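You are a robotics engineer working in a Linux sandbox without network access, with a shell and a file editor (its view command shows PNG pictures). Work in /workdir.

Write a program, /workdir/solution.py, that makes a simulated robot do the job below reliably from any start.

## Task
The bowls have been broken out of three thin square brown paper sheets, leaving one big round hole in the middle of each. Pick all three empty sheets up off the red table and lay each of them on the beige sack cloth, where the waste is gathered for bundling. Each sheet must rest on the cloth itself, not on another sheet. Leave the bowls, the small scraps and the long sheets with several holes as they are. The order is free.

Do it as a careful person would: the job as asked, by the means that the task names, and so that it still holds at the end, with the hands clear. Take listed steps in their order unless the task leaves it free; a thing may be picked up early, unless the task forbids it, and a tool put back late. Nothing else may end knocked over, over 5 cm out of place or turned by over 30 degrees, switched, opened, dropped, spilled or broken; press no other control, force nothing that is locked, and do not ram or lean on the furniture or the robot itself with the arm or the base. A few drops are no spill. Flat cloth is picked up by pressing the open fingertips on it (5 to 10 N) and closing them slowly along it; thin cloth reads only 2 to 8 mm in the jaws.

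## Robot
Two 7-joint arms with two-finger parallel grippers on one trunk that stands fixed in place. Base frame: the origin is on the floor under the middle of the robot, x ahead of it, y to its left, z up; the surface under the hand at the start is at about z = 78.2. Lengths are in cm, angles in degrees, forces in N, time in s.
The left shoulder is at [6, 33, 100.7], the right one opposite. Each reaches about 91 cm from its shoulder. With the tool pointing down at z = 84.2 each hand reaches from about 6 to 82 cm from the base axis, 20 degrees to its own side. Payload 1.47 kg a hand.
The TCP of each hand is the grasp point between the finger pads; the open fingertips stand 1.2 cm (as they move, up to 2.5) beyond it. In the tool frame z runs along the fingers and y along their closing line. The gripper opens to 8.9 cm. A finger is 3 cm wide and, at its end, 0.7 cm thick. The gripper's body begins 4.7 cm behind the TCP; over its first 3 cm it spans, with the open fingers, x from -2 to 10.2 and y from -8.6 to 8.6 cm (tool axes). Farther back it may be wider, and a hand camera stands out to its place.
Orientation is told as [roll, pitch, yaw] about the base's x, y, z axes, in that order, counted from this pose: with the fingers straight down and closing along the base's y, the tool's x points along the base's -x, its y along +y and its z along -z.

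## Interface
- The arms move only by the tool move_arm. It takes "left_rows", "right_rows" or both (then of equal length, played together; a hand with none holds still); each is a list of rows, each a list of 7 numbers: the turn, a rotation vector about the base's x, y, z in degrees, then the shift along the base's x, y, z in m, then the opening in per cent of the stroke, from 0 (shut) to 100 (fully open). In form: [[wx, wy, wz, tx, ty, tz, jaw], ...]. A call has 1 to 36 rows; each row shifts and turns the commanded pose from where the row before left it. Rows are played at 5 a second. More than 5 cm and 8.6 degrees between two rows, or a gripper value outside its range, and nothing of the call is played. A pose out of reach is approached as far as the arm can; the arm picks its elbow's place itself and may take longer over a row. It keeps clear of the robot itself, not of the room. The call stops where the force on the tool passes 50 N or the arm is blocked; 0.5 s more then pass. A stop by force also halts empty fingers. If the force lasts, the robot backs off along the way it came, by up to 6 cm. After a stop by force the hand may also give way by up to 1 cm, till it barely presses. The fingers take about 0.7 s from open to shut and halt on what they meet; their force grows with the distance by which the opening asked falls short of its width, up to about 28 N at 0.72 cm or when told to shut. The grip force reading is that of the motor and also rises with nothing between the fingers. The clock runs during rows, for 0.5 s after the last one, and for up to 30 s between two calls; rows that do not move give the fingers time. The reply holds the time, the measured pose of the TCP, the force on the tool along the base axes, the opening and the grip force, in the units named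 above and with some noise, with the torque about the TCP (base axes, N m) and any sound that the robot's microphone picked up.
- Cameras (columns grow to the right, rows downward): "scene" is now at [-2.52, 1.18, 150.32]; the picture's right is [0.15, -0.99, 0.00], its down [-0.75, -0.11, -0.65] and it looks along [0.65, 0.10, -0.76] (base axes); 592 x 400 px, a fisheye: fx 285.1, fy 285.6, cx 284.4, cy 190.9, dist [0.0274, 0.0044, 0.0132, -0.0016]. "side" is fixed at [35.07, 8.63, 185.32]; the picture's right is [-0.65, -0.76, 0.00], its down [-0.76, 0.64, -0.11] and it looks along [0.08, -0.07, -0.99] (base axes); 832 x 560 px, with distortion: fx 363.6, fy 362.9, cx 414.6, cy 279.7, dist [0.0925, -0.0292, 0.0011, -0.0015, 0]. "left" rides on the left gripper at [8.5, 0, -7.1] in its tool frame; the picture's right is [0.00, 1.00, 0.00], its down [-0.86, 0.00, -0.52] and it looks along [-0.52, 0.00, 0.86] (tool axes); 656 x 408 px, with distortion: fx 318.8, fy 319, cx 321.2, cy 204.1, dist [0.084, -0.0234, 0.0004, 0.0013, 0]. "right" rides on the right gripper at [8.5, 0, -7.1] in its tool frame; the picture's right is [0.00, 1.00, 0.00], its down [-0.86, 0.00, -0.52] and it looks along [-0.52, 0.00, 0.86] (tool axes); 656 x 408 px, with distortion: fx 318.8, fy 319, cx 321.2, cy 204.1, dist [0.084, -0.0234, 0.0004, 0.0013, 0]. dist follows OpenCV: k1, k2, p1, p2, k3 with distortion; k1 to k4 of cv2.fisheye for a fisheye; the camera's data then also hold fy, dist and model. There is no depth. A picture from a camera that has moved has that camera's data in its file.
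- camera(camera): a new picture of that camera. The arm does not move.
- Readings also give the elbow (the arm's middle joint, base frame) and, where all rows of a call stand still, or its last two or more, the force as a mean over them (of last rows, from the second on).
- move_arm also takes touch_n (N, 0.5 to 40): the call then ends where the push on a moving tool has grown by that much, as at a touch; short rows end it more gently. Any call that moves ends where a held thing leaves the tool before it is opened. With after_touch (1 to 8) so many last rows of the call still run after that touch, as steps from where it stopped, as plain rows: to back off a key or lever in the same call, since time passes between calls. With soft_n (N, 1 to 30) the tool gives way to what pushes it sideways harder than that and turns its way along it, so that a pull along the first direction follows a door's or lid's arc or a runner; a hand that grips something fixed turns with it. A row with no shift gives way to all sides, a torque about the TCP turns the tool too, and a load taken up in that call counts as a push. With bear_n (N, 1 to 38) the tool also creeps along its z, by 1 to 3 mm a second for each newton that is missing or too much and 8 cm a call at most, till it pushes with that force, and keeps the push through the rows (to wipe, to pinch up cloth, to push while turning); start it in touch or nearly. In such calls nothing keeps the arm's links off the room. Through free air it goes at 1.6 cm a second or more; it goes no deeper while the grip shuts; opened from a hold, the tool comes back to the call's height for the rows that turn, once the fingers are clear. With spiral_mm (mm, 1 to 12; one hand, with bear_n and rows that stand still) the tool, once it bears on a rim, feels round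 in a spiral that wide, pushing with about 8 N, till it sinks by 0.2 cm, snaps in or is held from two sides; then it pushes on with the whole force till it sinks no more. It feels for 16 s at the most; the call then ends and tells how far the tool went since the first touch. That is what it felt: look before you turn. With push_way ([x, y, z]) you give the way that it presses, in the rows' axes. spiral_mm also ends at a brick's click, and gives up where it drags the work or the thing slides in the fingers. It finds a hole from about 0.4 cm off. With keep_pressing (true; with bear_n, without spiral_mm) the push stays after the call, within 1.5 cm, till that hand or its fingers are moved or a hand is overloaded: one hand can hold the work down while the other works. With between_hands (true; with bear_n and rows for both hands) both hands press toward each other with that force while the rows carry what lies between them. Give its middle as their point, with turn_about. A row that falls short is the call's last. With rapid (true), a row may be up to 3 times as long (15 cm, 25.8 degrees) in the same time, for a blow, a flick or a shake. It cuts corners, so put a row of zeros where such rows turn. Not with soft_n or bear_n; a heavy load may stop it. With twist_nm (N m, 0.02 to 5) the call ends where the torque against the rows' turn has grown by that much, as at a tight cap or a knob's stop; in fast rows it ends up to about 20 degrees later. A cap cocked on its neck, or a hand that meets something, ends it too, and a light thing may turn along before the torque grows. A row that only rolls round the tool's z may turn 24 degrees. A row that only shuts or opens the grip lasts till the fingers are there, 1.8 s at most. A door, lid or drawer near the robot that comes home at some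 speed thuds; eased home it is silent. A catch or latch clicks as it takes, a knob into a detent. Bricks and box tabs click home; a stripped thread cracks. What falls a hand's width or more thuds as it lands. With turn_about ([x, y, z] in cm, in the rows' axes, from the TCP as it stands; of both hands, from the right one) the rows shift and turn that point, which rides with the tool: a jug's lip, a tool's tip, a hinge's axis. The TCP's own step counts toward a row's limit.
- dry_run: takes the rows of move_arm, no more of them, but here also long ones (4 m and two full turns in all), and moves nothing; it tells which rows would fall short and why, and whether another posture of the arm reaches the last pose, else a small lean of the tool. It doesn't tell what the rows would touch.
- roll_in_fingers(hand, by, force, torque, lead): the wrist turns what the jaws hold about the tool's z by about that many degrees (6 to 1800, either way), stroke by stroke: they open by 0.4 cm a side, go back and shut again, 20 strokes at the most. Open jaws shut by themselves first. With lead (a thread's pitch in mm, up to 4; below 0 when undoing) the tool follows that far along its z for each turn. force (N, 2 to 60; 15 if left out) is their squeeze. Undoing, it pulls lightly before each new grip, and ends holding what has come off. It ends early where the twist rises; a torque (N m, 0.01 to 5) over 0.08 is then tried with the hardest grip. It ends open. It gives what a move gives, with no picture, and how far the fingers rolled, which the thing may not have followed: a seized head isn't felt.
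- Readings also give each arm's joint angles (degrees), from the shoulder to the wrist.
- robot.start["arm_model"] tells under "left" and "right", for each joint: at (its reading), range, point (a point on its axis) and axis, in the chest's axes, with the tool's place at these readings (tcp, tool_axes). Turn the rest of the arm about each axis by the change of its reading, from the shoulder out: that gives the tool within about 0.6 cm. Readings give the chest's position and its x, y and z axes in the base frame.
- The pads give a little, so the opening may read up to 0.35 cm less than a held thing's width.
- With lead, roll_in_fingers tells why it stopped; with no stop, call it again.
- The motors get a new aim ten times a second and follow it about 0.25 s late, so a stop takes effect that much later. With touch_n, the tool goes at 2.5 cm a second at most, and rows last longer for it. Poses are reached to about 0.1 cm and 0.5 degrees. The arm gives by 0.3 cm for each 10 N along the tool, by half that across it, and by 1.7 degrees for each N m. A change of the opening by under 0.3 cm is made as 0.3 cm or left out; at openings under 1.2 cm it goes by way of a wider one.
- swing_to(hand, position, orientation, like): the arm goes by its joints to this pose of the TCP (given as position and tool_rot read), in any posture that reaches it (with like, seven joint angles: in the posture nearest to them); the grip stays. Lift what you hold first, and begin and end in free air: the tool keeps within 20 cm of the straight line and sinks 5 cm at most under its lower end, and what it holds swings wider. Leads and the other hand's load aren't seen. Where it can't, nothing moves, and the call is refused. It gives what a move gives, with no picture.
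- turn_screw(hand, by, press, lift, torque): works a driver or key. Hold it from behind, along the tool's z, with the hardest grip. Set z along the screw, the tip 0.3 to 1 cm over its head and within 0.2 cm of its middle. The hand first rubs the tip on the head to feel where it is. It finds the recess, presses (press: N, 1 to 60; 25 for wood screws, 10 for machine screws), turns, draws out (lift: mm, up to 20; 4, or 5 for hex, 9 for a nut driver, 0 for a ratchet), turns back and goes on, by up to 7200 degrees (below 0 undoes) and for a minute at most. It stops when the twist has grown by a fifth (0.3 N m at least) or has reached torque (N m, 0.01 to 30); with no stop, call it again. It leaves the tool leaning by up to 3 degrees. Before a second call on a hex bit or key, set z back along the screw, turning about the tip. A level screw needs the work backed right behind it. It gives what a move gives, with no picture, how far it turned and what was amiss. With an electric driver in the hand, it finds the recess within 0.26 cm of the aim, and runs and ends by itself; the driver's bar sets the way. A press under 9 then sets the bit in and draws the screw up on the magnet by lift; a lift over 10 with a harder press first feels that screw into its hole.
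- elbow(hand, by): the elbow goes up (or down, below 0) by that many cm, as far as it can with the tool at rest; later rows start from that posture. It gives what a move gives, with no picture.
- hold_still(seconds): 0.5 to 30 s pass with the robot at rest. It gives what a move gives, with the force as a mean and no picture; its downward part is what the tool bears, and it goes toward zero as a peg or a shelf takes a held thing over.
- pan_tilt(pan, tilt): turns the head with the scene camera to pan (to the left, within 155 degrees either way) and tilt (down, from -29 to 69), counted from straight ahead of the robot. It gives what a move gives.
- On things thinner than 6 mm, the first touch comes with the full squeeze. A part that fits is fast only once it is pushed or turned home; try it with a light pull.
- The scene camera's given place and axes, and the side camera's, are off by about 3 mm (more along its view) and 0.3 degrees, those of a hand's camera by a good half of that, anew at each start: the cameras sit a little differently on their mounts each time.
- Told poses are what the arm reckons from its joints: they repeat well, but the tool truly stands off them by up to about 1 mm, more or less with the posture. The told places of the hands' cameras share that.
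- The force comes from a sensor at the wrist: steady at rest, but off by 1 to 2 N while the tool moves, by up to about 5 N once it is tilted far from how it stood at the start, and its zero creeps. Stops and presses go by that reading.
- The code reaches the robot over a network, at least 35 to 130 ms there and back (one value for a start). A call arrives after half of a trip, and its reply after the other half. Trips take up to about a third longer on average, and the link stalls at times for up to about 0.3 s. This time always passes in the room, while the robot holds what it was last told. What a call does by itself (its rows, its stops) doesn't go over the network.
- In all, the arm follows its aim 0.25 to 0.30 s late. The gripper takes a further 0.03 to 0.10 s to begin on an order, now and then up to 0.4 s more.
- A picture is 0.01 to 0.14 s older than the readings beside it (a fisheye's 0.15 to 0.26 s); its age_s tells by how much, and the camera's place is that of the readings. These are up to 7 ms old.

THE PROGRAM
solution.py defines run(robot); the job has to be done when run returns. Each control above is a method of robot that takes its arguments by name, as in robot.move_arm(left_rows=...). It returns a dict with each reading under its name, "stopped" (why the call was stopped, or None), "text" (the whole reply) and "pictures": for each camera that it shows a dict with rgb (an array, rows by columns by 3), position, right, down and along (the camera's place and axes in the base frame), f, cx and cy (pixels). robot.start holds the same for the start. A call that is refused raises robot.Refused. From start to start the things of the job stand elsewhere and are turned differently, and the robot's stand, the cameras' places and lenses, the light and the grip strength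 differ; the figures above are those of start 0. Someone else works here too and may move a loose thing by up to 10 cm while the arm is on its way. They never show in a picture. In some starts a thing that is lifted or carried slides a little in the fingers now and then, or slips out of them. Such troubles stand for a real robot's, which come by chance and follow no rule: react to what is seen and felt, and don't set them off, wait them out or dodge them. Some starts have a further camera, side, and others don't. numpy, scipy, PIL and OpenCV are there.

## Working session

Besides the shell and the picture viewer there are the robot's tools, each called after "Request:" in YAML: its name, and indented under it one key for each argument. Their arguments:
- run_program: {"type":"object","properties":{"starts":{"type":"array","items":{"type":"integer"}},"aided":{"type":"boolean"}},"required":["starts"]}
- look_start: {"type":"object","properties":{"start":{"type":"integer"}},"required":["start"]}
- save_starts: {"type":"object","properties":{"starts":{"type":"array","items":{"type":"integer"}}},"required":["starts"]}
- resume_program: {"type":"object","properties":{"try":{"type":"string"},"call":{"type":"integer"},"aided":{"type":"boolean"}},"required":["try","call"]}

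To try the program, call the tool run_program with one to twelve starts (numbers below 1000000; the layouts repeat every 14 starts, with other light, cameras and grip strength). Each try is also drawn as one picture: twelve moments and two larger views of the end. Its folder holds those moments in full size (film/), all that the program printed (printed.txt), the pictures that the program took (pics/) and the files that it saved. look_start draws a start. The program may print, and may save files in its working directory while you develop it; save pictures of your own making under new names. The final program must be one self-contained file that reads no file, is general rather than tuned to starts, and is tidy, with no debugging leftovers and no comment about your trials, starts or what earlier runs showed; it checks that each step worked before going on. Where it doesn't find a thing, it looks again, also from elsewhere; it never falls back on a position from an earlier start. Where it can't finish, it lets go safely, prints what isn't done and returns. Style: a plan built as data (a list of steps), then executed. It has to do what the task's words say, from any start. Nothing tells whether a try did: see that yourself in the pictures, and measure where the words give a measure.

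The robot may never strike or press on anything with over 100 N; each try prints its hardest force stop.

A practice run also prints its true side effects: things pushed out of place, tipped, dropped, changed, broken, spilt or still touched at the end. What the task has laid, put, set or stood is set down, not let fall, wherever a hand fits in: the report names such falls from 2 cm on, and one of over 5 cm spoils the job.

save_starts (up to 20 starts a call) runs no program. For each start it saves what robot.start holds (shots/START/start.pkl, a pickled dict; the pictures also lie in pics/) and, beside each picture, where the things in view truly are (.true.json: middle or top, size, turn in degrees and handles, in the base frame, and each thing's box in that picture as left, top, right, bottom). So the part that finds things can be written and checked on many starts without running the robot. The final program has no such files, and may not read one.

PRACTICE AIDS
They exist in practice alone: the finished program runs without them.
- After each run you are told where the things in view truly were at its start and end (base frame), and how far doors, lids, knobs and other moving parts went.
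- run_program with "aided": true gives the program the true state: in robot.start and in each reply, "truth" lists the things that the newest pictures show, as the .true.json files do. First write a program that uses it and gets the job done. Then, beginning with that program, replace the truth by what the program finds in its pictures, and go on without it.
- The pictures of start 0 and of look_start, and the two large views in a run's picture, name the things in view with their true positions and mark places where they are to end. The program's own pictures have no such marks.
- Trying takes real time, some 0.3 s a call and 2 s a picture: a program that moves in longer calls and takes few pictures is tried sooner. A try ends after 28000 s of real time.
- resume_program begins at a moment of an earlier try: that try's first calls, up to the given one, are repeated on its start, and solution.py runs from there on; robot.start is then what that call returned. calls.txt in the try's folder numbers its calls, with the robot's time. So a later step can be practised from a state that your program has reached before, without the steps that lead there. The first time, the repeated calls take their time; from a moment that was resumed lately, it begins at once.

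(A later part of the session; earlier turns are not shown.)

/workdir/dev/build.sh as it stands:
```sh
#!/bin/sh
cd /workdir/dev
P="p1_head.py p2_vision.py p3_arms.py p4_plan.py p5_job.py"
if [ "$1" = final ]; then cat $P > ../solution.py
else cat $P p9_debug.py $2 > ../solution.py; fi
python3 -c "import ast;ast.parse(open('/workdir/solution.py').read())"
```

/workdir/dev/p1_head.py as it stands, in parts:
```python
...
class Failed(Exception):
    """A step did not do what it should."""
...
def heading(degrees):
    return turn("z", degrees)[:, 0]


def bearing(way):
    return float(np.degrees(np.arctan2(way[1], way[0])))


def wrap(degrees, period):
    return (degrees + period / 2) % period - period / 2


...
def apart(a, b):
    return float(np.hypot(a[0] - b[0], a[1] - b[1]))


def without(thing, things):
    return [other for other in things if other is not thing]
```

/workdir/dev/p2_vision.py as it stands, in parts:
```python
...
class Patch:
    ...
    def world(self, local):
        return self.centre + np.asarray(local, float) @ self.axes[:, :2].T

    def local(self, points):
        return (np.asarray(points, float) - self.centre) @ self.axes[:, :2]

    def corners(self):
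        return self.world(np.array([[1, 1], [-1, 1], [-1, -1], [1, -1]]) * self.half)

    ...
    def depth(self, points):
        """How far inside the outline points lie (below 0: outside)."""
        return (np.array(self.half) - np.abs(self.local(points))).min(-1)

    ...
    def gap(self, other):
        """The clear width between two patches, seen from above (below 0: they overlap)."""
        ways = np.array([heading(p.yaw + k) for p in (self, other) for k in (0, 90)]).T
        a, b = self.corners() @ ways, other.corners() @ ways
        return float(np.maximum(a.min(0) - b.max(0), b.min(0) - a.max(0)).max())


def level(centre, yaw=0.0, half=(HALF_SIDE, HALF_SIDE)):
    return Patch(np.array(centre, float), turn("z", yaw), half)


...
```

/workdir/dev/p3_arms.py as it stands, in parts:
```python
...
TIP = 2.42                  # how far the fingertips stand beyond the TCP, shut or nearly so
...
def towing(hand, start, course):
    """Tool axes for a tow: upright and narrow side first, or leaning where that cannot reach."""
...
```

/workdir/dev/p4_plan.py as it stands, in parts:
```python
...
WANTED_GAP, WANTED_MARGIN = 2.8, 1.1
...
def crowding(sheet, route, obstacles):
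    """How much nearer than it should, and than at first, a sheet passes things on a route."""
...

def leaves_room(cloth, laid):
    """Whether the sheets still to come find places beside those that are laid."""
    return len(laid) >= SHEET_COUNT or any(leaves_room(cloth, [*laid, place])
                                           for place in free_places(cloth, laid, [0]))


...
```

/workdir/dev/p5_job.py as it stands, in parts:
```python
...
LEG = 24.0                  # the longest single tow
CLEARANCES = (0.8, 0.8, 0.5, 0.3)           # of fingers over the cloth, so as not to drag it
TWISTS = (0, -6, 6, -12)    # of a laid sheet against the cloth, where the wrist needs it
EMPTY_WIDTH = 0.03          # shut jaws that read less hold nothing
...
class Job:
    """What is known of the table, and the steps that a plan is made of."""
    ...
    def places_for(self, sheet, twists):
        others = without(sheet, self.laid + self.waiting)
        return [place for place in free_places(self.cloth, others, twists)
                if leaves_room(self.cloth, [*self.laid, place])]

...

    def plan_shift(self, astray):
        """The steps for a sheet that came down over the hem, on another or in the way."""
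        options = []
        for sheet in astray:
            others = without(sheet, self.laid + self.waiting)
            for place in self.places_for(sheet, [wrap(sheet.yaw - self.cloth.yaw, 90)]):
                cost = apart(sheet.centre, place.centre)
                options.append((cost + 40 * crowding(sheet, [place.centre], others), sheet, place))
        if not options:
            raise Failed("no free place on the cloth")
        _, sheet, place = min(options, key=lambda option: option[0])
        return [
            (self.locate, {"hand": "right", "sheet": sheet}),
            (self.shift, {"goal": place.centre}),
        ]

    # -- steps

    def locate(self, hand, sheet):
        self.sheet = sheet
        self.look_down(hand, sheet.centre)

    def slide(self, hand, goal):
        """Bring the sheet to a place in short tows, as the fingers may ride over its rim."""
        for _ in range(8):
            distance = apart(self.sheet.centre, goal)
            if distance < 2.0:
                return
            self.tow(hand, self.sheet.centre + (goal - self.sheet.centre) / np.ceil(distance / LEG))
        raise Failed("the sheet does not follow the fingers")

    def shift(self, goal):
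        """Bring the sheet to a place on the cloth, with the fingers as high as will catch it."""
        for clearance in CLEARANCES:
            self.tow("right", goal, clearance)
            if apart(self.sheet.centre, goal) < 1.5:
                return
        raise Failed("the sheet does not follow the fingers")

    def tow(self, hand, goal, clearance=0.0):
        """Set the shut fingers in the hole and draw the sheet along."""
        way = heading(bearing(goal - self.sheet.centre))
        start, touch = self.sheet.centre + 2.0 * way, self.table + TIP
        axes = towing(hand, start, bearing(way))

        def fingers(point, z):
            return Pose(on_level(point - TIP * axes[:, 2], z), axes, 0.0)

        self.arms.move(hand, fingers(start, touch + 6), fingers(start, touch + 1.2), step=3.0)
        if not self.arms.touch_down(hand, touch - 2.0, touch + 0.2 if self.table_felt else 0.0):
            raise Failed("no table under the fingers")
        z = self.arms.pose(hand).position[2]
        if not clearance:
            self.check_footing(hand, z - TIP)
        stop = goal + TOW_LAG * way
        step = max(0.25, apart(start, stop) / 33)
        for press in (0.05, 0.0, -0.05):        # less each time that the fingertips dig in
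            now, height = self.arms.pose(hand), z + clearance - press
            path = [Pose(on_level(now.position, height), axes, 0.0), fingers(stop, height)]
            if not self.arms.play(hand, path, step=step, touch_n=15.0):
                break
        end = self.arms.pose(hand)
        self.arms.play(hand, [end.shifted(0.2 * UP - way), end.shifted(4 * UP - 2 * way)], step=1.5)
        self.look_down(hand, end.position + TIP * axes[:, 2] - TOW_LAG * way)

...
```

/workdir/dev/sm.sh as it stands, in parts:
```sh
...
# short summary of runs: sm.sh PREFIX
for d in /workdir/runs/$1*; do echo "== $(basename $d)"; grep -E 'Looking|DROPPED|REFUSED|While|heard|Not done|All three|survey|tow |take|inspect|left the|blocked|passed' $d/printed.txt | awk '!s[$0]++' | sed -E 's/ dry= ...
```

View /workdir/runs/038_start3/film.png

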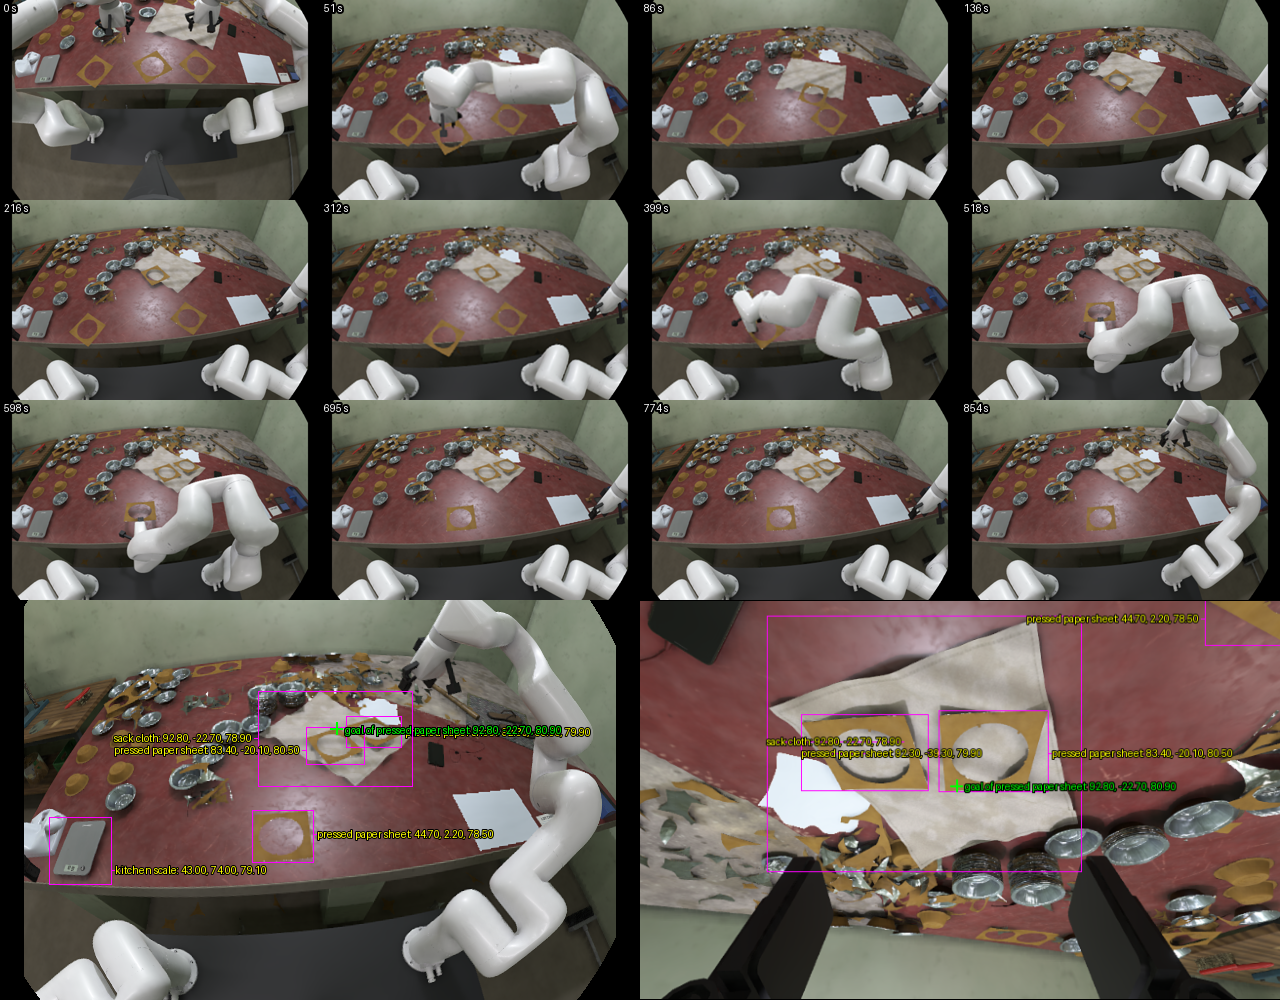

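```bash
cd /workdir/dev; mkdir -p bak4; cp p[1-5]_*.py bak4/; cat p9_debug.py; grep -A14 '  92.0 look_down' ../runs/038_start3/printed.txt | cut -c1-220
```

```text
# ======================= development tracing (not part of the final program)
import functools
def _fmt(v):
    if isinstance(v,Patch):
        t=np.degrees(np.arccos(np.clip(v.axes[2,2],-1,1)))
        return f'P({v.centre[0]:.1f},{v.centre[1]:.1f},{v.centre[2]:.1f} y{v.yaw:.0f} t{t:.0f}'+(f' h{v.half[0]:.1f},{v.half[1]:.1f}' if v.half[0]!=HALF_SIDE else '')+')'
    if isinstance(v,Hold): return f'H({v.ahead:.1f},{v.left:.1f},{v.yaw:.0f})'
    if isinstance(v,(list,tuple)): return '['+' '.join(map(_fmt,v))+']'
    if isinstance(v,np.ndarray): return str(v.round(2).tolist())
    if isinstance(v,float): return f'{v:.1f}'
    return str(v)
_last={'t':None}
_call=Arms.call
def _c(self,control,**a):
    try: r=_call(self,control,**a)
    except Failed as e:
        print('      REFUSED',str(e)[:250]); raise
    if control=='camera' and 'truth' in r:
        s=sorted({(tuple(t['centre']),t.get('yaw'),t.get('tilt')) for t in r['truth'] if 'pressed' in t['name']})
        c=[t['centre'] for t in r['truth'] if 'sack' in t['name']][:1]
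        if (s,c)!=_last['t']: print('      TRUTH',a['camera'],s,c)
        _last['t']=(s,c)
    if control in('move_arm','swing_to'):
        h=a.get('hand') or ('left' if 'left_rows' in a else 'right')
        st=r['stopped']
        if st and 'changed by as much' in st: st='touch'
        snd=[l for l in r['text'].split('\n') if 'sound' in l.lower() or 'thud' in l.lower() or 'heard' in l.lower()]
        near=[t for t in r.get('truth',[]) if 'pressed' in t['name'] and apart(t['centre'],r[h+'_position'])<16]
        snd=snd+[f"{t['centre']} {t.get('yaw')} {t.get('tilt')}" for t in near[:1]]
        print(f"      . {r['clock']} {h[0]}{'S' if control=='swing_to' else ''} {r[h+'_position']} {r[h+'_tool_rot']} F{r[h+'_force']} w{r[h+'_gripper_width']} q{[round(x) for x in r[h+'_joint angles']]} {st or ''} {snd or ''}")
    if control=='dry_run': _last['dry']=_last.get('dry',0)+1
    return r
Arms.call=_c
def _wrap(name):
    f=getattr(Job,name)
    @functools.wraps(f)
    def g(self,*a,**k):
        r=f(self,*a,**k)
        if name=='look_from_head': return r
        extra={'survey':lambda:f'laid {_fmt(self.laid)} waiting {_fmt(self.waiting)} cloth {_fmt(self.cloth)} edge {_fmt(self.edge)} gaps {[round(p.gap(q),1) for i,p in enumerate(self.laid) for q in self.laid[:i]]} margins {[round(self.cloth.margin(p),1) for p in self.laid]}',
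               'look_down':lambda:f'{_fmt(self.sheet)} edge {np.polyval(self.edge,10):.2f} table {self.table:.2f}','inspect':lambda:_fmt(self.hold)+_fmt(self.hold.sheet(self.arms.pose('right'))),'take':lambda:_fmt(self.hold)+f" az {bearing(self.arms.pose('right').axes[:,2]):.0f} w {self.arms.width('right')}",'carry':lambda:f"w {self.arms.width('right')}"}.get(name,lambda:'')()
        print(f"{self.arms.reading['clock']:6.1f} {name} {_fmt([v[:1] if isinstance(v,list) else v for v in k.values()])} -> {'' if r is None or isinstance(r,View) else _fmt(r)} {extra} dry={_last.get('dry',0)}")
        return r
    setattr(Job,name,g)
for _n in TRACED if 'TRACED' in globals() else ('survey','look_from_head','look_down','tow','take','inspect','lay','shift'): _wrap(_n)


_run=run
def run(robot):
    import builtins,io
    buf=[]; real=builtins.print
    def keep(*a,**k):
        s=' '.join(map(str,a)); buf.append(s); real(s)
    globals()['print']=keep
    try: _run(robot)
    finally:
        real(' '*2600)
        for s in [s for s in buf if not s.startswith(' ') and not s[0].isdigit()][-6:]: real(s[:160])
  92.0 look_down [] ->  P(60.8,-21.5,79.6 y-27 t0) edge 29.54 table 78.21 dry=1
      . 94.2 r [62.65, -20.45, 81.74] [0.1, 0.1, 29.1] F[-0.2, -0.4, 0.4] w0.0 q[-27, 42, 49, 98, -37, 57, -174]  ['[60.3, -20.9, 79.8] -117.0 9']
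      . 96.0 r [62.67, -20.53, 80.81] [0.0, 0.1, 29.0] F[-0.2, -0.2, 1.3] w0.0 q[-27, 43, 48, 98, -38, 56, -173] touch ['[60.2, -21.0, 79.6] -118.0 8']
      . 102.8 r [74.64, -13.91, 81.54] [0.0, 0.1, 29.0] F[-0.4, -0.1, 0.2] w0.0 q[-5, 85, 90, 38, -87, 94, -176]  ['[69.5, -14.7, 80.9] -127.0 5']
      . 104.2 r [72.87, -14.91, 85.61] [0.0, 0.0, 28.6] F[0.0, -0.5, 0.1] w0.0 q[-13, 81, 91, 50, -83, 96, -171]  ['[69.2, -14.8, 81.0] -127.0 8']
      . 106.2 r [72.83, -14.89, 93.11] [0.0, 0.0, 28.6] F[0.1, -0.4, 0.1] w8.88 q[-5, 77, 100, 37, -90, 106, -176]  ['[69.2, -14.8, 81.0] -127.0 8']
      . 112.0 rS [59.18, -18.67, 105.16] [0.0, -0.3, 11.0] F[-0.1, -0.2, 0.2] w8.88 q[139, -43, -93, 82, -43, 93, -149]  ['[69.2, -14.8, 81.0] -127.0 8']
      TRUTH right [((39.0, 35.5, 78.5), -35.0, 0), ((41.5, -27.2, 78.5), -46.0, 0), ((69.2, -14.8, 81.0), -127.0, 8)] [[84.2, -24.3, 78.9]]
 112.0 look_down [] ->  P(70.1,-15.1,80.0 y-37 t0) edge 29.54 table 78.21 dry=1
 112.0 tow [] ->   dry=1
      . 116.6 r [71.36, -14.52, 81.86] [14.6, 0.1, -74.1] F[-0.5, -0.3, 0.1] w0.0 q[157, -56, -125, 85, -57, 51, -60]  ['[69.2, -14.8, 81.0] -127.0 8']
      . 118.4 r [71.38, -14.57, 80.83] [14.6, 0.1, -74.1] F[-0.2, 0.0, 0.7] w0.0 q[157, -57, -126, 85, -58, 51, -60] touch ['[69.2, -14.8, 81.1] -127.0 8']
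      . 119.5 r [71.4, -14.55, 80.82] [14.6, 0.1, -74.1] F[-0.4, -0.1, 0.9] w0.0 q[157, -58, -126, 85, -58, 51, -60] touch ['[69.2, -14.8, 81.1] -127.0 8']
      . 127.3 r [80.26, -11.4, 81.52] [14.5, 0.2, -74.1] F[-0.1, -0.4, -0.1] w0.0 q[175, -87, -90, 39, -93, 78, -72]  ['[75.0, -11.8, 81.0] -136.0 4']
      . 128.4 r [80.39, -11.37, 81.56] [15.0, 0.0, -74.4] F[-0.2, -0.4, 0.2] w0.0 q[175, -87, -90, 40, -93, 78, -71]  ['[75.1, -11.7, 81.0] -136.0 4']
```

```bash
cd /workdir/dev; python3 - <<'E'
s=open('p4_plan.py').read()
old='''def leaves_room(cloth, laid):'''
new='''def pushed_in(sheet, cloth):
    """The nearest place at which a sheet lies wholly on the cloth."""
    middle = cloth.local(sheet.centre)
    spread = np.abs(cloth.local(sheet.corners()) - middle).max(0)
    limit = np.array(cloth.half) - spread - WANTED_MARGIN
    return level(cloth.world(np.clip(middle, -limit, limit)), sheet.yaw)


def leaves_room(cloth, laid):'''
assert old in s
open('p4_plan.py','w').write(s.replace(old,new))

s=open('p5_job.py').read()
old=s[s.index('    def plan_shift(self, astray):'):s.index('    # -- steps')]
new='''    def plan_shift(self, astray):
        """The steps for a sheet that came down over the hem, on another or in the way.

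        One that is half over the near hem is drawn off it, to be picked up anew.
        """
        options = []
        for sheet in astray:
            inside = self.cloth.local(sheet.centre)[0] + self.cloth.half[0]
            if inside < DRAW_OFF_WITHIN:
                goal = sheet.centre - (inside + 6.0) * heading(self.cloth.yaw)
                options.append((0.0, sheet, goal, TABLE_CLEARANCES))
            others = without(sheet, self.laid + self.waiting)
            places = self.places_for(sheet, [wrap(sheet.yaw - self.cloth.yaw, 90)])
            nearest = pushed_in(sheet, self.cloth)
            clear = all(nearest.gap(other) > 1.5 for other in others)
            if clear and leaves_room(self.cloth, [*self.laid, nearest]):
                places.append(nearest)
            for place in places:
                cost = apart(sheet.centre, place.centre)
                cost += 40 * crowding(sheet, [place.centre], others)
                options.append((cost, sheet, place.centre, CLOTH_CLEARANCES))
        if not options:
            raise Failed("no free place on the cloth")
        _, sheet, goal, clearances = min(options, key=lambda option: option[0])
        return [
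            (self.locate, {"hand": "right", "sheet": sheet}),
            (self.shift, {"goal": goal, "clearances": clearances}),
        ]

'''
s=s.replace(old,new)
old=s[s.index('    def shift(self, goal):'):s.index('        axes = towing(hand, start')]
new='''    def shift(self, goal, clearances):
        """Move a sheet that lies on the cloth, with the fingers as high as will catch it."""
        for clearance in clearances:
            self.tow("right", goal, clearance)
            if apart(self.sheet.centre, goal) < 2.0:
                return
        raise Failed("the sheet does not follow the fingers")

    def tow(self, hand, goal, clearance=0.0):
        """Set the shut fingers in the hole and draw the sheet along."""
        way = heading(bearing(goal - self.sheet.centre))
        start, touch = self.sheet.centre + (3.5 if clearance else 2.0) * way, self.table + TIP
'''
s=s.replace(old,new)
old="CLEARANCES = (0.8, 0.8, 0.5, 0.3)           # of fingers over the cloth, so as not to drag it\n"
new='''CLOTH_CLEARANCES = (1.6, 1.2, 0.8, 0.5, 0.3)    # of the fingers, so as not to drag the cloth
TABLE_CLEARANCES = (0.1, 0.1)
DRAW_OFF_WITHIN = 2.5       # of the near hem: the hole of such a sheet shows bare table
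'''
assert old in s
s=s.replace(old,new)
open('p5_job.py','w').write(s)
E
cat > e17.py <<'E'


# lay the first sheet across the near hem, and end once it has been dealt with
_lay=Job.lay
_drop={'n':0,'s':0}
def _dl(self,places):
    seed=int(self.arms.robot.start['pictures']['scene']['rgb'][::7,::7].sum())
    rng=np.random.default_rng(seed)
    _drop['n']+=1
    if _drop['n']==1:
        for _ in range(20):
            x,y,w=rng.uniform(*XR),rng.uniform(-2,14),rng.uniform(-10,25)
            p=level(self.cloth.world([x,y]),self.cloth.yaw+w)
            if min(p.gap(o) for o in self.waiting if apart(o.centre,[40,0])>18)>1: break
        _lay(self,[p])
        print(f'DROPPED at {x:.1f},{y:.1f} twist {w:.0f}')
        return
    return _lay(self,places)
Job.lay=_dl
XR=(-22,-12)
_mp=Job.make_plan
class _Done(Exception): pass
def _m(self):
    if _drop['n'] and not [s for s in self.waiting if self.cloth.depth(s.centre)>-2.5]: raise _Done()
    return _mp(self)
Job.make_plan=_m
_run2=run
def run(robot):
    try: _run2(robot)
    except _Done: print('dealt with')
E
./build.sh debug e17.py
```

```text
(no output)
```

Request:
run_program:
  starts: [3,5,7,9,10,12]
  aided: true

```text
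start 3: the program ran to its end; ended at 168 s after 85 calls; force stops 0; side effects: none; picture: runs/039_start3/film.png
truly, at the start (base frame, cm): pressed paper sheet middle [39.0, 35.5, 78.5], turned -35.0 degrees; sack cloth middle [80.7, -25.9, 79.0], its own corners [[69.3, 5.0, 78.3], [54.2, -39.8, 78.5], [91.3, -57.5, 79.4], [107.5, -9.9, 78.8]], 94% lying open; pressed paper sheet middle [40.6, 0.3, 78.4], turned -56.0 degrees; pressed paper sheet middle [41.5, -27.2, 78.5], turned -46.0 degrees; paper offcut middle [61.3, 21.8, 78.7], turned -89.0 degrees; paper offcut middle [60.2, 27.3, 78.5], turned -90.0 degrees; paper offcut middle [64.6, 19.4, 78.5], turned -86.0 degrees; long paper trimming middle [63.6, 26.0, 79.2], its own corners [[56.8, 31.6, 79.0], [60.0, 27.0, 79.6], [71.0, 21.0, 78.5], [57.9, 32.5, 78.9]], 100% lying open; paper offcut middle [65.1, 23.7, 78.7], turned -90.0 degrees; paper offcut middle [62.4, 28.0, 78.7], turned -90.0 degrees; paper offcut middle [63.4, 27.4, 78.9], turned -89.0 degrees; paper offcut middle [62.0, 31.6, 80.9], turned -99.0 degrees; paper offcut middle [61.6, 32.9, 78.4], turned -90.0 degrees; paper offcut middle [70.4, 26.3, 80.6], turned -90.0 degrees; foil paper bowl middle [70.9, 36.2, 79.9], turned -60.0 degrees; long paper trimming middle [74.6, 32.7, 81.6], its own corners [[73.2, 39.4, 80.7], [70.4, 28.7, 81.7], [76.2, 27.4, 82.0], [75.9, 36.2, 81.4]], 100% lying open
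truly, at the end (base frame, cm): pressed paper sheet middle [39.0, 35.5, 78.5], turned -35.0 degrees; sack cloth middle [80.6, -25.9, 78.9], its own corners [[69.5, 5.2, 78.3], [54.0, -40.4, 78.5], [91.3, -57.4, 79.5], [107.8, -10.0, 78.8]], 95% lying open; pressed paper sheet middle [75.7, -11.8, 80.0], turned -82.0 degrees; pressed paper sheet middle [41.5, -27.2, 78.5], turned -46.0 degrees; kitchen scale tare button middle [34.4, 68.5, 80.1], slid to -0.0 (shut 0.0, open 0.2); kitchen scale middle [43.0, 74.0, 79.1], turned -90.0 degrees
truly, parts that move: kitchen scale tare button slides from 0 (shut) to 2 (open) mm: -0 at the start, -0 to -0 on the way, -0 at the end
                                                                                                                                                                                                                                                                                                                                                                                                                                                                                                                                                                                                                                                                                                                                                                                                                                                                                                                                                                                                                                                                                                                                                                                                                                                                                                                                                                                                                                                                                                                                                                                                                                                                                                                                                                              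                                                                                                                                                                                                                                                                                                                                                                                                                                                                                                                                                                                                                                                                                                                                                                            
DROPPED at -16.1,13.8 twist 9
dealt with

start 5: the program ran to its end; ended at 124 s after 72 calls; force stops 0; side effects: none; picture: runs/039_start5/film.png
truly, at the start (base frame, cm): pressed paper sheet middle [35.9, 25.0, 78.5], turned -97.0 degrees; sack cloth middle [75.7, -25.9, 79.0], its own corners [[64.3, 5.0, 78.3], [49.2, -39.8, 78.5], [86.3, -57.5, 79.4], [102.5, -9.9, 78.8]], 94% lying open; pressed paper sheet middle [35.5, -4.7, 78.4], turned -122.0 degrees; pressed paper sheet middle [36.8, -33.9, 78.5], turned 168.0 degrees; paper offcut middle [56.3, 21.8, 78.7], turned -89.0 degrees; paper offcut middle [59.6, 19.4, 78.5], turned -86.0 degrees; paper offcut middle [60.1, 23.7, 78.7], turned -90.0 degrees; paper offcut middle [55.2, 27.3, 78.5], turned -90.0 degrees; long paper trimming middle [58.6, 26.0, 79.2], its own corners [[51.8, 31.6, 79.0], [55.0, 27.0, 79.6], [66.0, 21.0, 78.5], [52.9, 32.5, 78.9]], 100% lying open; mobile phone middle [71.7, -62.8, 78.6], turned -114.0 degrees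; paper offcut middle [58.4, 27.4, 78.9], turned -89.0 degrees; paper offcut middle [57.4, 28.0, 78.7], turned -90.0 degrees; paper offcut middle [57.0, 31.6, 80.9], turned -99.0 degrees
truly, at the end (base frame, cm): pressed paper sheet middle [55.8, -4.8, 79.6], turned -100.0 degrees; sack cloth middle [75.5, -26.0, 78.9], its own corners [[64.5, 5.1, 78.3], [48.9, -40.6, 78.5], [86.3, -57.5, 79.5], [102.5, -9.9, 78.8]], 95% lying open; pressed paper sheet middle [35.5, -4.7, 78.4], turned -122.0 degrees; pressed paper sheet middle [36.8, -33.9, 78.5], turned 168.0 degrees; kitchen scale tare button middle [29.4, 68.5, 80.1], slid to -0.0 (shut 0.0, open 0.2); kitchen scale middle [38.0, 74.0, 79.1], turned -90.0 degrees
truly, parts that move: kitchen scale tare button slides from 0 (shut) to 2 (open) mm: -0 at the start, -0 to -0 on the way, -0 at the end
                                                                                                                                                                                                                                                                                                                                                                                                                                                                                                                                                                                                                                                                                                                                                                                                                                                                                                                                                                                                                                                                                                                                                                                                                                                                                                                                                                                                                                                                                                                                                                                   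                                                                                                                                                                                                                                                                                                                                                                                                                                                                                                                                                                                                                                                                                                                                                                                                                                                                                                                                                                       
DROPPED at -18.8,13.4 twist 9
dealt with

start 7: the program ran to its end; ended at 120 s after 63 calls; force stops 0; side effects: none; picture: runs/039_start7/film.png
truly, at the start (base frame, cm): pressed paper sheet middle [37.8, 30.3, 78.5], turned -31.0 degrees; sack cloth middle [80.7, -30.9, 79.0], its own corners [[69.3, 0.0, 78.3], [54.2, -44.8, 78.5], [91.3, -62.5, 79.4], [107.5, -14.9, 78.8]], 94% lying open; pressed paper sheet middle [38.7, -10.1, 78.4], turned -152.0 degrees; pressed paper sheet middle [42.8, -42.8, 78.5], turned 78.0 degrees; paper offcut middle [61.3, 16.8, 78.7], turned -89.0 degrees; paper offcut middle [64.6, 14.4, 78.5], turned -86.0 degrees; paper offcut middle [60.2, 22.3, 78.5], turned -90.0 degrees; paper offcut middle [65.1, 18.7, 78.7], turned -90.0 degrees; long paper trimming middle [63.6, 21.0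, 79.2], its own corners [[56.8, 26.6, 79.0], [60.0, 22.0, 79.6], [71.0, 16.0, 78.5], [57.9, 27.5, 78.9]], 100% lying open; paper offcut middle [62.4, 23.0, 78.7], turned -90.0 degrees; paper offcut middle [63.4, 22.4, 78.9], turned -89.0 degrees; paper offcut middle [62.0, 26.6, 80.9], turned -99.0 degrees; paper offcut middle [61.6, 27.9, 78.4], turned -90.0 degrees; paper offcut middle [70.4, 21.3, 80.6], turned -90.0 degrees; long paper trimming middle [74.6, 27.7, 81.6], its own corners [[73.2, 34.4, 80.7], [70.4, 23.7, 81.7], [76.2, 22.4, 82.0], [75.9, 31.2, 81.4]], 100% lying open; foil paper bowl middle [70.9, 31.2, 79.9], turned -60.0 degrees
truly, at the end (base frame, cm): pressed paper sheet middle [42.0, 35.5, 78.5], turned -31.0 degrees; sack cloth middle [80.5, -31.0, 78.9], its own corners [[69.3, 0.1, 78.3], [53.8, -45.6, 78.5], [91.3, -62.5, 79.3], [107.5, -14.9, 78.8]], 95% lying open; pressed paper sheet middle [71.3, -20.7, 80.6], turned 170.0 degrees; pressed paper sheet middle [42.8, -42.8, 78.5], turned 78.0 degrees; kitchen scale tare button middle [34.4, 63.5, 80.1], slid to -0.0 (shut 0.0, open 0.2); kitchen scale middle [43.0, 69.0, 79.1], turned -90.0 degrees
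truly, parts that move: kitchen scale tare button slides from 0 (shut) to 2 (open) mm: -0 at the start, -0 to -0 on the way, -0 at the end
                                                                                                                                                                                                                                                                                                                                                                                                                                                                                                                                                                                                                                                                                                                                                                                                                                                                                                                                                                                                                                                                                                                                                                                                                                                                                                                                                                                                                                                                                                                                                                                                                                                                                                                                                                                                                                                                                                                                                                                                                                                                                                                                                                                                                                                                                                                                                     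                                                                                                                                                                   
Looking again: the sheet has moved
DROPPED at -12.6,6.3 twist 8
dealt with

start 9: the program ran to its end; ended at 122 s after 65 calls; force stops 0; side effects: none; picture: runs/039_start9/film.png
truly, at the start (base frame, cm): pressed paper sheet middle [39.5, 17.0, 78.5], turned 91.0 degrees; sack cloth middle [80.7, -30.9, 79.0], its own corners [[69.3, 0.1, 78.3], [54.2, -44.8, 78.5], [91.3, -62.5, 79.4], [107.5, -14.9, 78.8]], 94% lying open; pressed paper sheet middle [39.5, -6.9, 78.4], turned -90.0 degrees; pressed paper sheet middle [36.6, -33.6, 78.5], turned 94.0 degrees; paper offcut middle [61.3, 16.8, 78.7], turned -89.0 degrees; paper offcut middle [64.6, 14.5, 78.5], turned -86.0 degrees; paper offcut middle [65.1, 18.7, 78.7], turned -90.0 degrees; long paper trimming middle [63.6, 21.0, 79.2], its own corners [[56.8, 26.6, 79.0], [60.0, 22.0, 79.6], [71.0, 16.0, 78.5], [57.9, 27.5, 78.9]], 100% lying open; paper offcut middle [60.2, 22.3, 78.5], turned -90.0 degrees; paper offcut middle [63.4, 22.4, 78.9], turned -89.0 degrees; paper offcut middle [62.3, 23.0, 78.7], turned -90.0 degrees; paper offcut middle [62.0, 26.6, 80.9], turned -99.0 degrees; paper offcut middle [70.4, 21.3, 80.6], turned -90.0 degrees; paper offcut middle [61.6, 27.9, 78.4], turned -90.0 degrees; long paper trimming middle [74.6, 27.7, 81.6], its own corners [[73.1, 34.4, 80.7], [70.4, 23.7, 81.7], [76.2, 22.4, 82.0], [75.9, 31.3, 81.4]], 100% lying open; foil paper bowl middle [70.9, 31.2, 79.9], turned -60.0 degrees
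truly, at the end (base frame, cm): pressed paper sheet middle [59.5, -13.7, 79.5], turned 82.0 degrees; sack cloth middle [80.5, -31.0, 78.9], its own corners [[69.4, 0.1, 78.3], [53.8, -45.9, 78.5], [91.4, -62.5, 79.5], [107.5, -14.9, 78.8]], 95% lying open; pressed paper sheet middle [39.5, -6.9, 78.4], turned -90.0 degrees; pressed paper sheet middle [36.6, -33.6, 78.5], turned 94.0 degrees; kitchen scale middle [43.0, 69.0, 79.1], turned -90.0 degrees
                                                                                                                                                                                                                                                                                                                                                                                                                                                                                                                                                                                                                                                                                                                                                                                                                                                                                                                                                                                                                                                                                                                                                                                                                                                                                                                                                                                                                                                                                                                                                                                                                                                                                                                                                                                                                                                                                                                                                                                                                   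                                                                                                                                                                                                                                                                                                                                                                                                                                                                                                                                        
DROPPED at -21.1,8.2 twist 6
dealt with

start 10: the program ran to its end; ended at 111 s after 63 calls; force stops 0; side effects: none; picture: runs/039_start10/film.png
truly, at the start (base frame, cm): pressed paper sheet middle [33.9, 34.1, 78.5], turned -123.0 degrees; sack cloth middle [75.7, -25.9, 79.0], its own corners [[64.3, 5.0, 78.3], [49.2, -39.8, 78.5], [86.3, -57.5, 79.4], [102.5, -9.9, 78.8]], 94% lying open; pressed paper sheet middle [38.9, 4.2, 78.4], turned 179.0 degrees; pressed paper sheet middle [39.1, -34.7, 78.5], turned -177.0 degrees; paper offcut middle [56.3, 21.8, 78.7], turned -89.0 degrees; paper offcut middle [59.6, 19.4, 78.5], turned -86.0 degrees; paper offcut middle [60.1, 23.7, 78.7], turned -90.0 degrees; paper offcut middle [55.2, 27.3, 78.5], turned -90.0 degrees; long paper trimming middle [58.6, 26.0, 79.2], its own corners [[51.8, 31.6, 79.0], [55.0, 27.0, 79.6], [66.0, 21.0, 78.5], [52.9, 32.5, 78.9]], 100% lying open; paper offcut middle [58.4, 27.4, 78.9], turned -89.0 degrees; paper offcut middle [57.4, 28.0, 78.7], turned -90.0 degrees; paper offcut middle [57.0, 31.6, 80.9], turned -99.0 degrees; paper offcut middle [65.4, 26.3, 80.6], turned -90.0 degrees; paper offcut middle [56.6, 32.9, 78.4],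 turned -90.0 degrees
truly, at the end (base frame, cm): pressed paper sheet middle [33.9, 34.1, 78.5], turned -123.0 degrees; sack cloth middle [75.4, -25.9, 78.9], its own corners [[64.4, 5.3, 78.3], [48.8, -41.0, 78.5], [86.2, -57.3, 79.7], [102.5, -9.9, 78.8]], 96% lying open; pressed paper sheet middle [54.3, -8.3, 79.3], turned 156.0 degrees; pressed paper sheet middle [39.1, -34.7, 78.5], turned -177.0 degrees; kitchen scale tare button middle [29.4, 68.5, 80.1], slid to -0.0 (shut 0.0, open 0.2); kitchen scale middle [38.0, 74.0, 79.1], turned -90.0 degrees
truly, parts that move: kitchen scale tare button slides from 0 (shut) to 2 (open) mm: -0 at the start, -0 to -0 on the way, -0 at the end
                                                                                                                                                                                                                                                                                                                                                                                                                                                                                                                                                                                                                                                                                                                                                                                                                                                                                                                                                                                                                                                                                                                                                                                                                                                                                                                                                                                                                                                                                                                                                                                                                                                                                                                                                        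                                                                                                                                                                                                                                                                                                                                                                                                                                                                                                                                                                                                                                                                                                                                                                                                 
DROPPED at -18.7,9.9 twist -10
dealt with

start 12: the program ran to its end; ended at 148 s after 73 calls; force stops 0; side effects: none; picture: runs/039_start12/film.png
truly, at the start (base frame, cm): pressed paper sheet middle [41.3, 24.5, 78.5], turned 14.0 degrees; sack cloth middle [80.7, -30.9, 79.0], its own corners [[69.3, 0.1, 78.3], [54.2, -44.8, 78.5], [91.3, -62.5, 79.4], [107.5, -14.9, 78.8]], 94% lying open; pressed paper sheet middle [41.0, -12.9, 78.4], turned 25.0 degrees; pressed paper sheet middle [37.8, -50.3, 78.5], turned -106.0 degrees; paper offcut middle [61.3, 16.8, 78.7], turned -89.0 degrees; paper offcut middle [64.6, 14.5, 78.5], turned -86.0 degrees; paper offcut middle [65.1, 18.7, 78.7], turned -90.0 degrees; paper offcut middle [60.2, 22.3, 78.5], turned -90.0 degrees; long paper trimming middle [63.6, 21.0, 79.2], its own corners [[56.8, 26.6, 79.0], [60.0, 22.0, 79.6], [71.0, 16.0, 78.5], [57.9, 27.5, 78.9]], 100% lying open; paper offcut middle [63.4, 22.4, 78.9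], turned -89.0 degrees; paper offcut middle [62.3, 23.0, 78.7], turned -90.0 degrees; paper offcut middle [62.0, 26.6, 80.9], turned -99.0 degrees; paper offcut middle [70.4, 21.3, 80.6], turned -90.0 degrees; paper offcut middle [61.6, 27.9, 78.4], turned -90.0 degrees; long paper trimming middle [74.6, 27.7, 81.6], its own corners [[73.1, 34.4, 80.7], [70.4, 23.7, 81.7], [76.2, 22.4, 82.0], [75.9, 31.3, 81.4]], 100% lying open; foil paper bowl middle [70.9, 31.2, 79.9], turned -60.0 degrees
truly, at the end (base frame, cm): pressed paper sheet middle [73.6, -19.6, 80.1], turned -20.0 degrees; sack cloth middle [80.4, -31.1, 78.9], its own corners [[69.4, 0.1, 78.3], [53.8, -45.9, 78.5], [91.3, -62.5, 79.5], [107.5, -14.9, 78.8]], 96% lying open; pressed paper sheet middle [41.0, -12.9, 78.4], turned 25.0 degrees; pressed paper sheet middle [37.8, -50.3, 78.5], turned -106.0 degrees; kitchen scale tare button middle [34.4, 63.5, 80.1], slid to -0.0 (shut 0.0, open 0.2); kitchen scale middle [43.0, 69.0, 79.1], turned -90.0 degrees
truly, parts that move: kitchen scale tare button slides from 0 (shut) to 2 (open) mm: -0 at the start, -0 to -0 on the way, -0 at the end
                                                                                                                                                                                                                                                                                                                                                                                                                                                                                                                                                                                                                                                                                                                                                                                                                                                                                                                                                                                                                                                                                                                                                                                                                                                          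                                                                                                                                                                                                                                                                                                                                                                                                                                                                                                                                                                                                                                                                                                                                                                                                                                                                                                                                                                                                                                                                                                                                                                                                                                                                                                
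DROPPED at -15.1,8.5 twist -2
dealt with
```

```bash
cd /workdir/dev; for d in ../runs/039_*; do echo == $d; grep -v '^      \. ' $d/printed.txt | sed -n '/DROPPED/,$p' | grep -E 'DROPPED|look_down|shift|Looking|survey' | awk '!s[$0]++' | sed -E 's/ dry=[0-9]+//; s/ t0//g; s/ edge .*(gaps|table)/ /' | cut -c1-200; done; sed -i 's/rng.uniform(-2,14)/rng.uniform(-6,7)/; s/XR=(-22,-12)/XR=(-20,-14)/' e17.py; ./build.sh debug e17.py
```

```text
== ../runs/039_start10
DROPPED at -18.7,9.9 twist -10
  86.3 survey [] ->  laid [] waiting [P(61.9,-11.5,79.9 y-32) P(34.3,34.1,78.5 y-32) P(39.5,-34.4,78.5 y2)] cloth P(75.6,-26.6,78.7 y-20 h20.1,25.2)  [] margins []
  88.7 look_down [] ->  P(62.0,-11.3,79.9 y-32)  78.21
 104.5 look_down [] ->  P(54.4,-8.4,79.0 y-24)  78.21
 104.5 shift [[54.35, -8.75, 79.88] [0.1 0.1]] ->  
 110.9 survey [] ->  laid [] waiting [P(54.6,-8.6,79.0 y-27) P(34.3,34.2,78.5 y-33) P(39.5,-34.4,78.5 y2)] cloth P(75.6,-26.5,78.7 y-20 h20.0,25.1)  [] margins []
== ../runs/039_start12
DROPPED at -15.1,8.5 twist -2
 102.2 survey [] ->  laid [] waiting [P(70.3,-17.7,80.0 y-22) P(37.6,-50.1,78.5 y-17) P(41.0,-12.6,78.5 y24)] cloth P(81.1,-31.2,78.7 y-21 h19.9,25.1)  [] margins []
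 107.2 look_down [] ->  P(70.3,-17.6,80.0 y-21)  78.20
 125.8 look_down [] ->  P(71.4,-19.0,80.0 y-19)  78.20
 142.1 look_down [] ->  P(73.6,-19.5,80.0 y-18)  78.20
 142.1 shift [[74.96, -19.49, 78.7] [1.6 1.2 0.8 0.5 0.3]] ->  
 148.2 survey [] ->  laid [P(73.7,-19.5,80.0 y-19)] waiting [P(37.6,-50.1,78.5 y-18) P(41.0,-12.6,78.5 y24)] cloth P(80.9,-31.2,78.7 y-20 h20.0,25.1)  [] margins [0.3]
== ../runs/039_start3
DROPPED at -16.1,13.8 twist 9
  87.8 survey [] ->  laid [] waiting [P(70.5,-9.0,80.0 y-9) P(39.5,35.6,78.5 y-36) P(41.8,-26.8,78.5 y43)] cloth P(81.0,-26.8,78.7 y-20 h20.1,25.1)  [] margins []
  92.1 look_down [] ->  P(71.0,-8.9,80.0 y-11)  78.22
 112.3 look_down [] ->  P(72.3,-9.0,80.0 y-15)  78.22
 130.3 look_down [] ->  P(74.0,-11.3,80.0 y-6)  78.22
 146.6 look_down [] ->  P(74.9,-12.1,80.0 y0)  78.22
 162.2 look_down [] ->  P(75.4,-12.2,80.0 y6)  78.22
 162.2 shift [[77.23, -11.36, 78.72] [1.6 1.2 0.8 0.5 0.3]] ->  
 168.2 survey [] ->  laid [P(75.1,-12.3,80.0 y7)] waiting [P(39.5,35.6,78.5 y-36) P(41.8,-26.8,78.5 y43)] cloth P(80.9,-26.6,78.7 y-20 h20.3,25.2)  [] margins [-1.9]
== ../runs/039_start5
DROPPED at -18.8,13.4 twist 9
  98.6 survey [] ->  laid [] waiting [P(62.8,-7.6,79.8 y-9) P(36.9,-33.4,78.5 y-13) P(35.6,-4.3,78.5 y-33)] cloth P(75.8,-26.3,78.7 y-20 h20.1,25.0)  [] margins []
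 101.1 look_down [] ->  P(62.6,-7.5,79.8 y-8)  78.23
 116.9 look_down [] ->  P(56.2,-4.9,79.0 y-11)  78.23
 116.9 shift [[55.93, -5.04, 79.81] [0.1 0.1]] ->  
 123.9 survey [] ->  laid [] waiting [P(55.9,-4.7,79.0 y-11) P(36.9,-33.4,78.5 y-13) P(35.6,-4.3,78.5 y-33)] cloth P(75.8,-26.4,78.7 y-21 h19.9,25.0)  [] margins []
== ../runs/039_start7
DROPPED at -12.6,6.3 twist 8
 119.7 survey [] ->  laid [P(71.9,-20.2,80.1 y-13)] waiting [P(42.3,35.9,78.5 y-30) P(43.1,-42.7,78.5 y-13)] cloth P(81.2,-30.9,78.8 y-20 h20.1,25.2)  [] margins [-2.1]
Looking again: the sheet has moved
== ../runs/039_start9
DROPPED at -21.1,8.2 twist 6
  96.5 survey [] ->  laid [] waiting [P(64.8,-16.2,79.6 y-13) P(36.5,-34.0,78.5 y4) P(39.4,-7.3,78.5 y-1)] cloth P(80.6,-31.6,78.7 y-20 h20.0,25.1)  [] margins []
  99.8 look_down [] ->  P(64.9,-16.1,79.6 y-13)  78.20
 115.3 look_down [] ->  P(59.9,-13.6,79.0 y-8)  78.20
 115.3 shift [[59.36, -14.12, 79.59] [0.1 0.1]] ->  
 121.7 survey [] ->  laid [] waiting [P(59.8,-13.6,79.0 y-7) P(36.5,-34.0,78.5 y4) P(39.4,-7.3,78.5 y-1)] cloth P(80.6,-31.5,78.7 y-20 h20.0,25.1)  [] margins []
```

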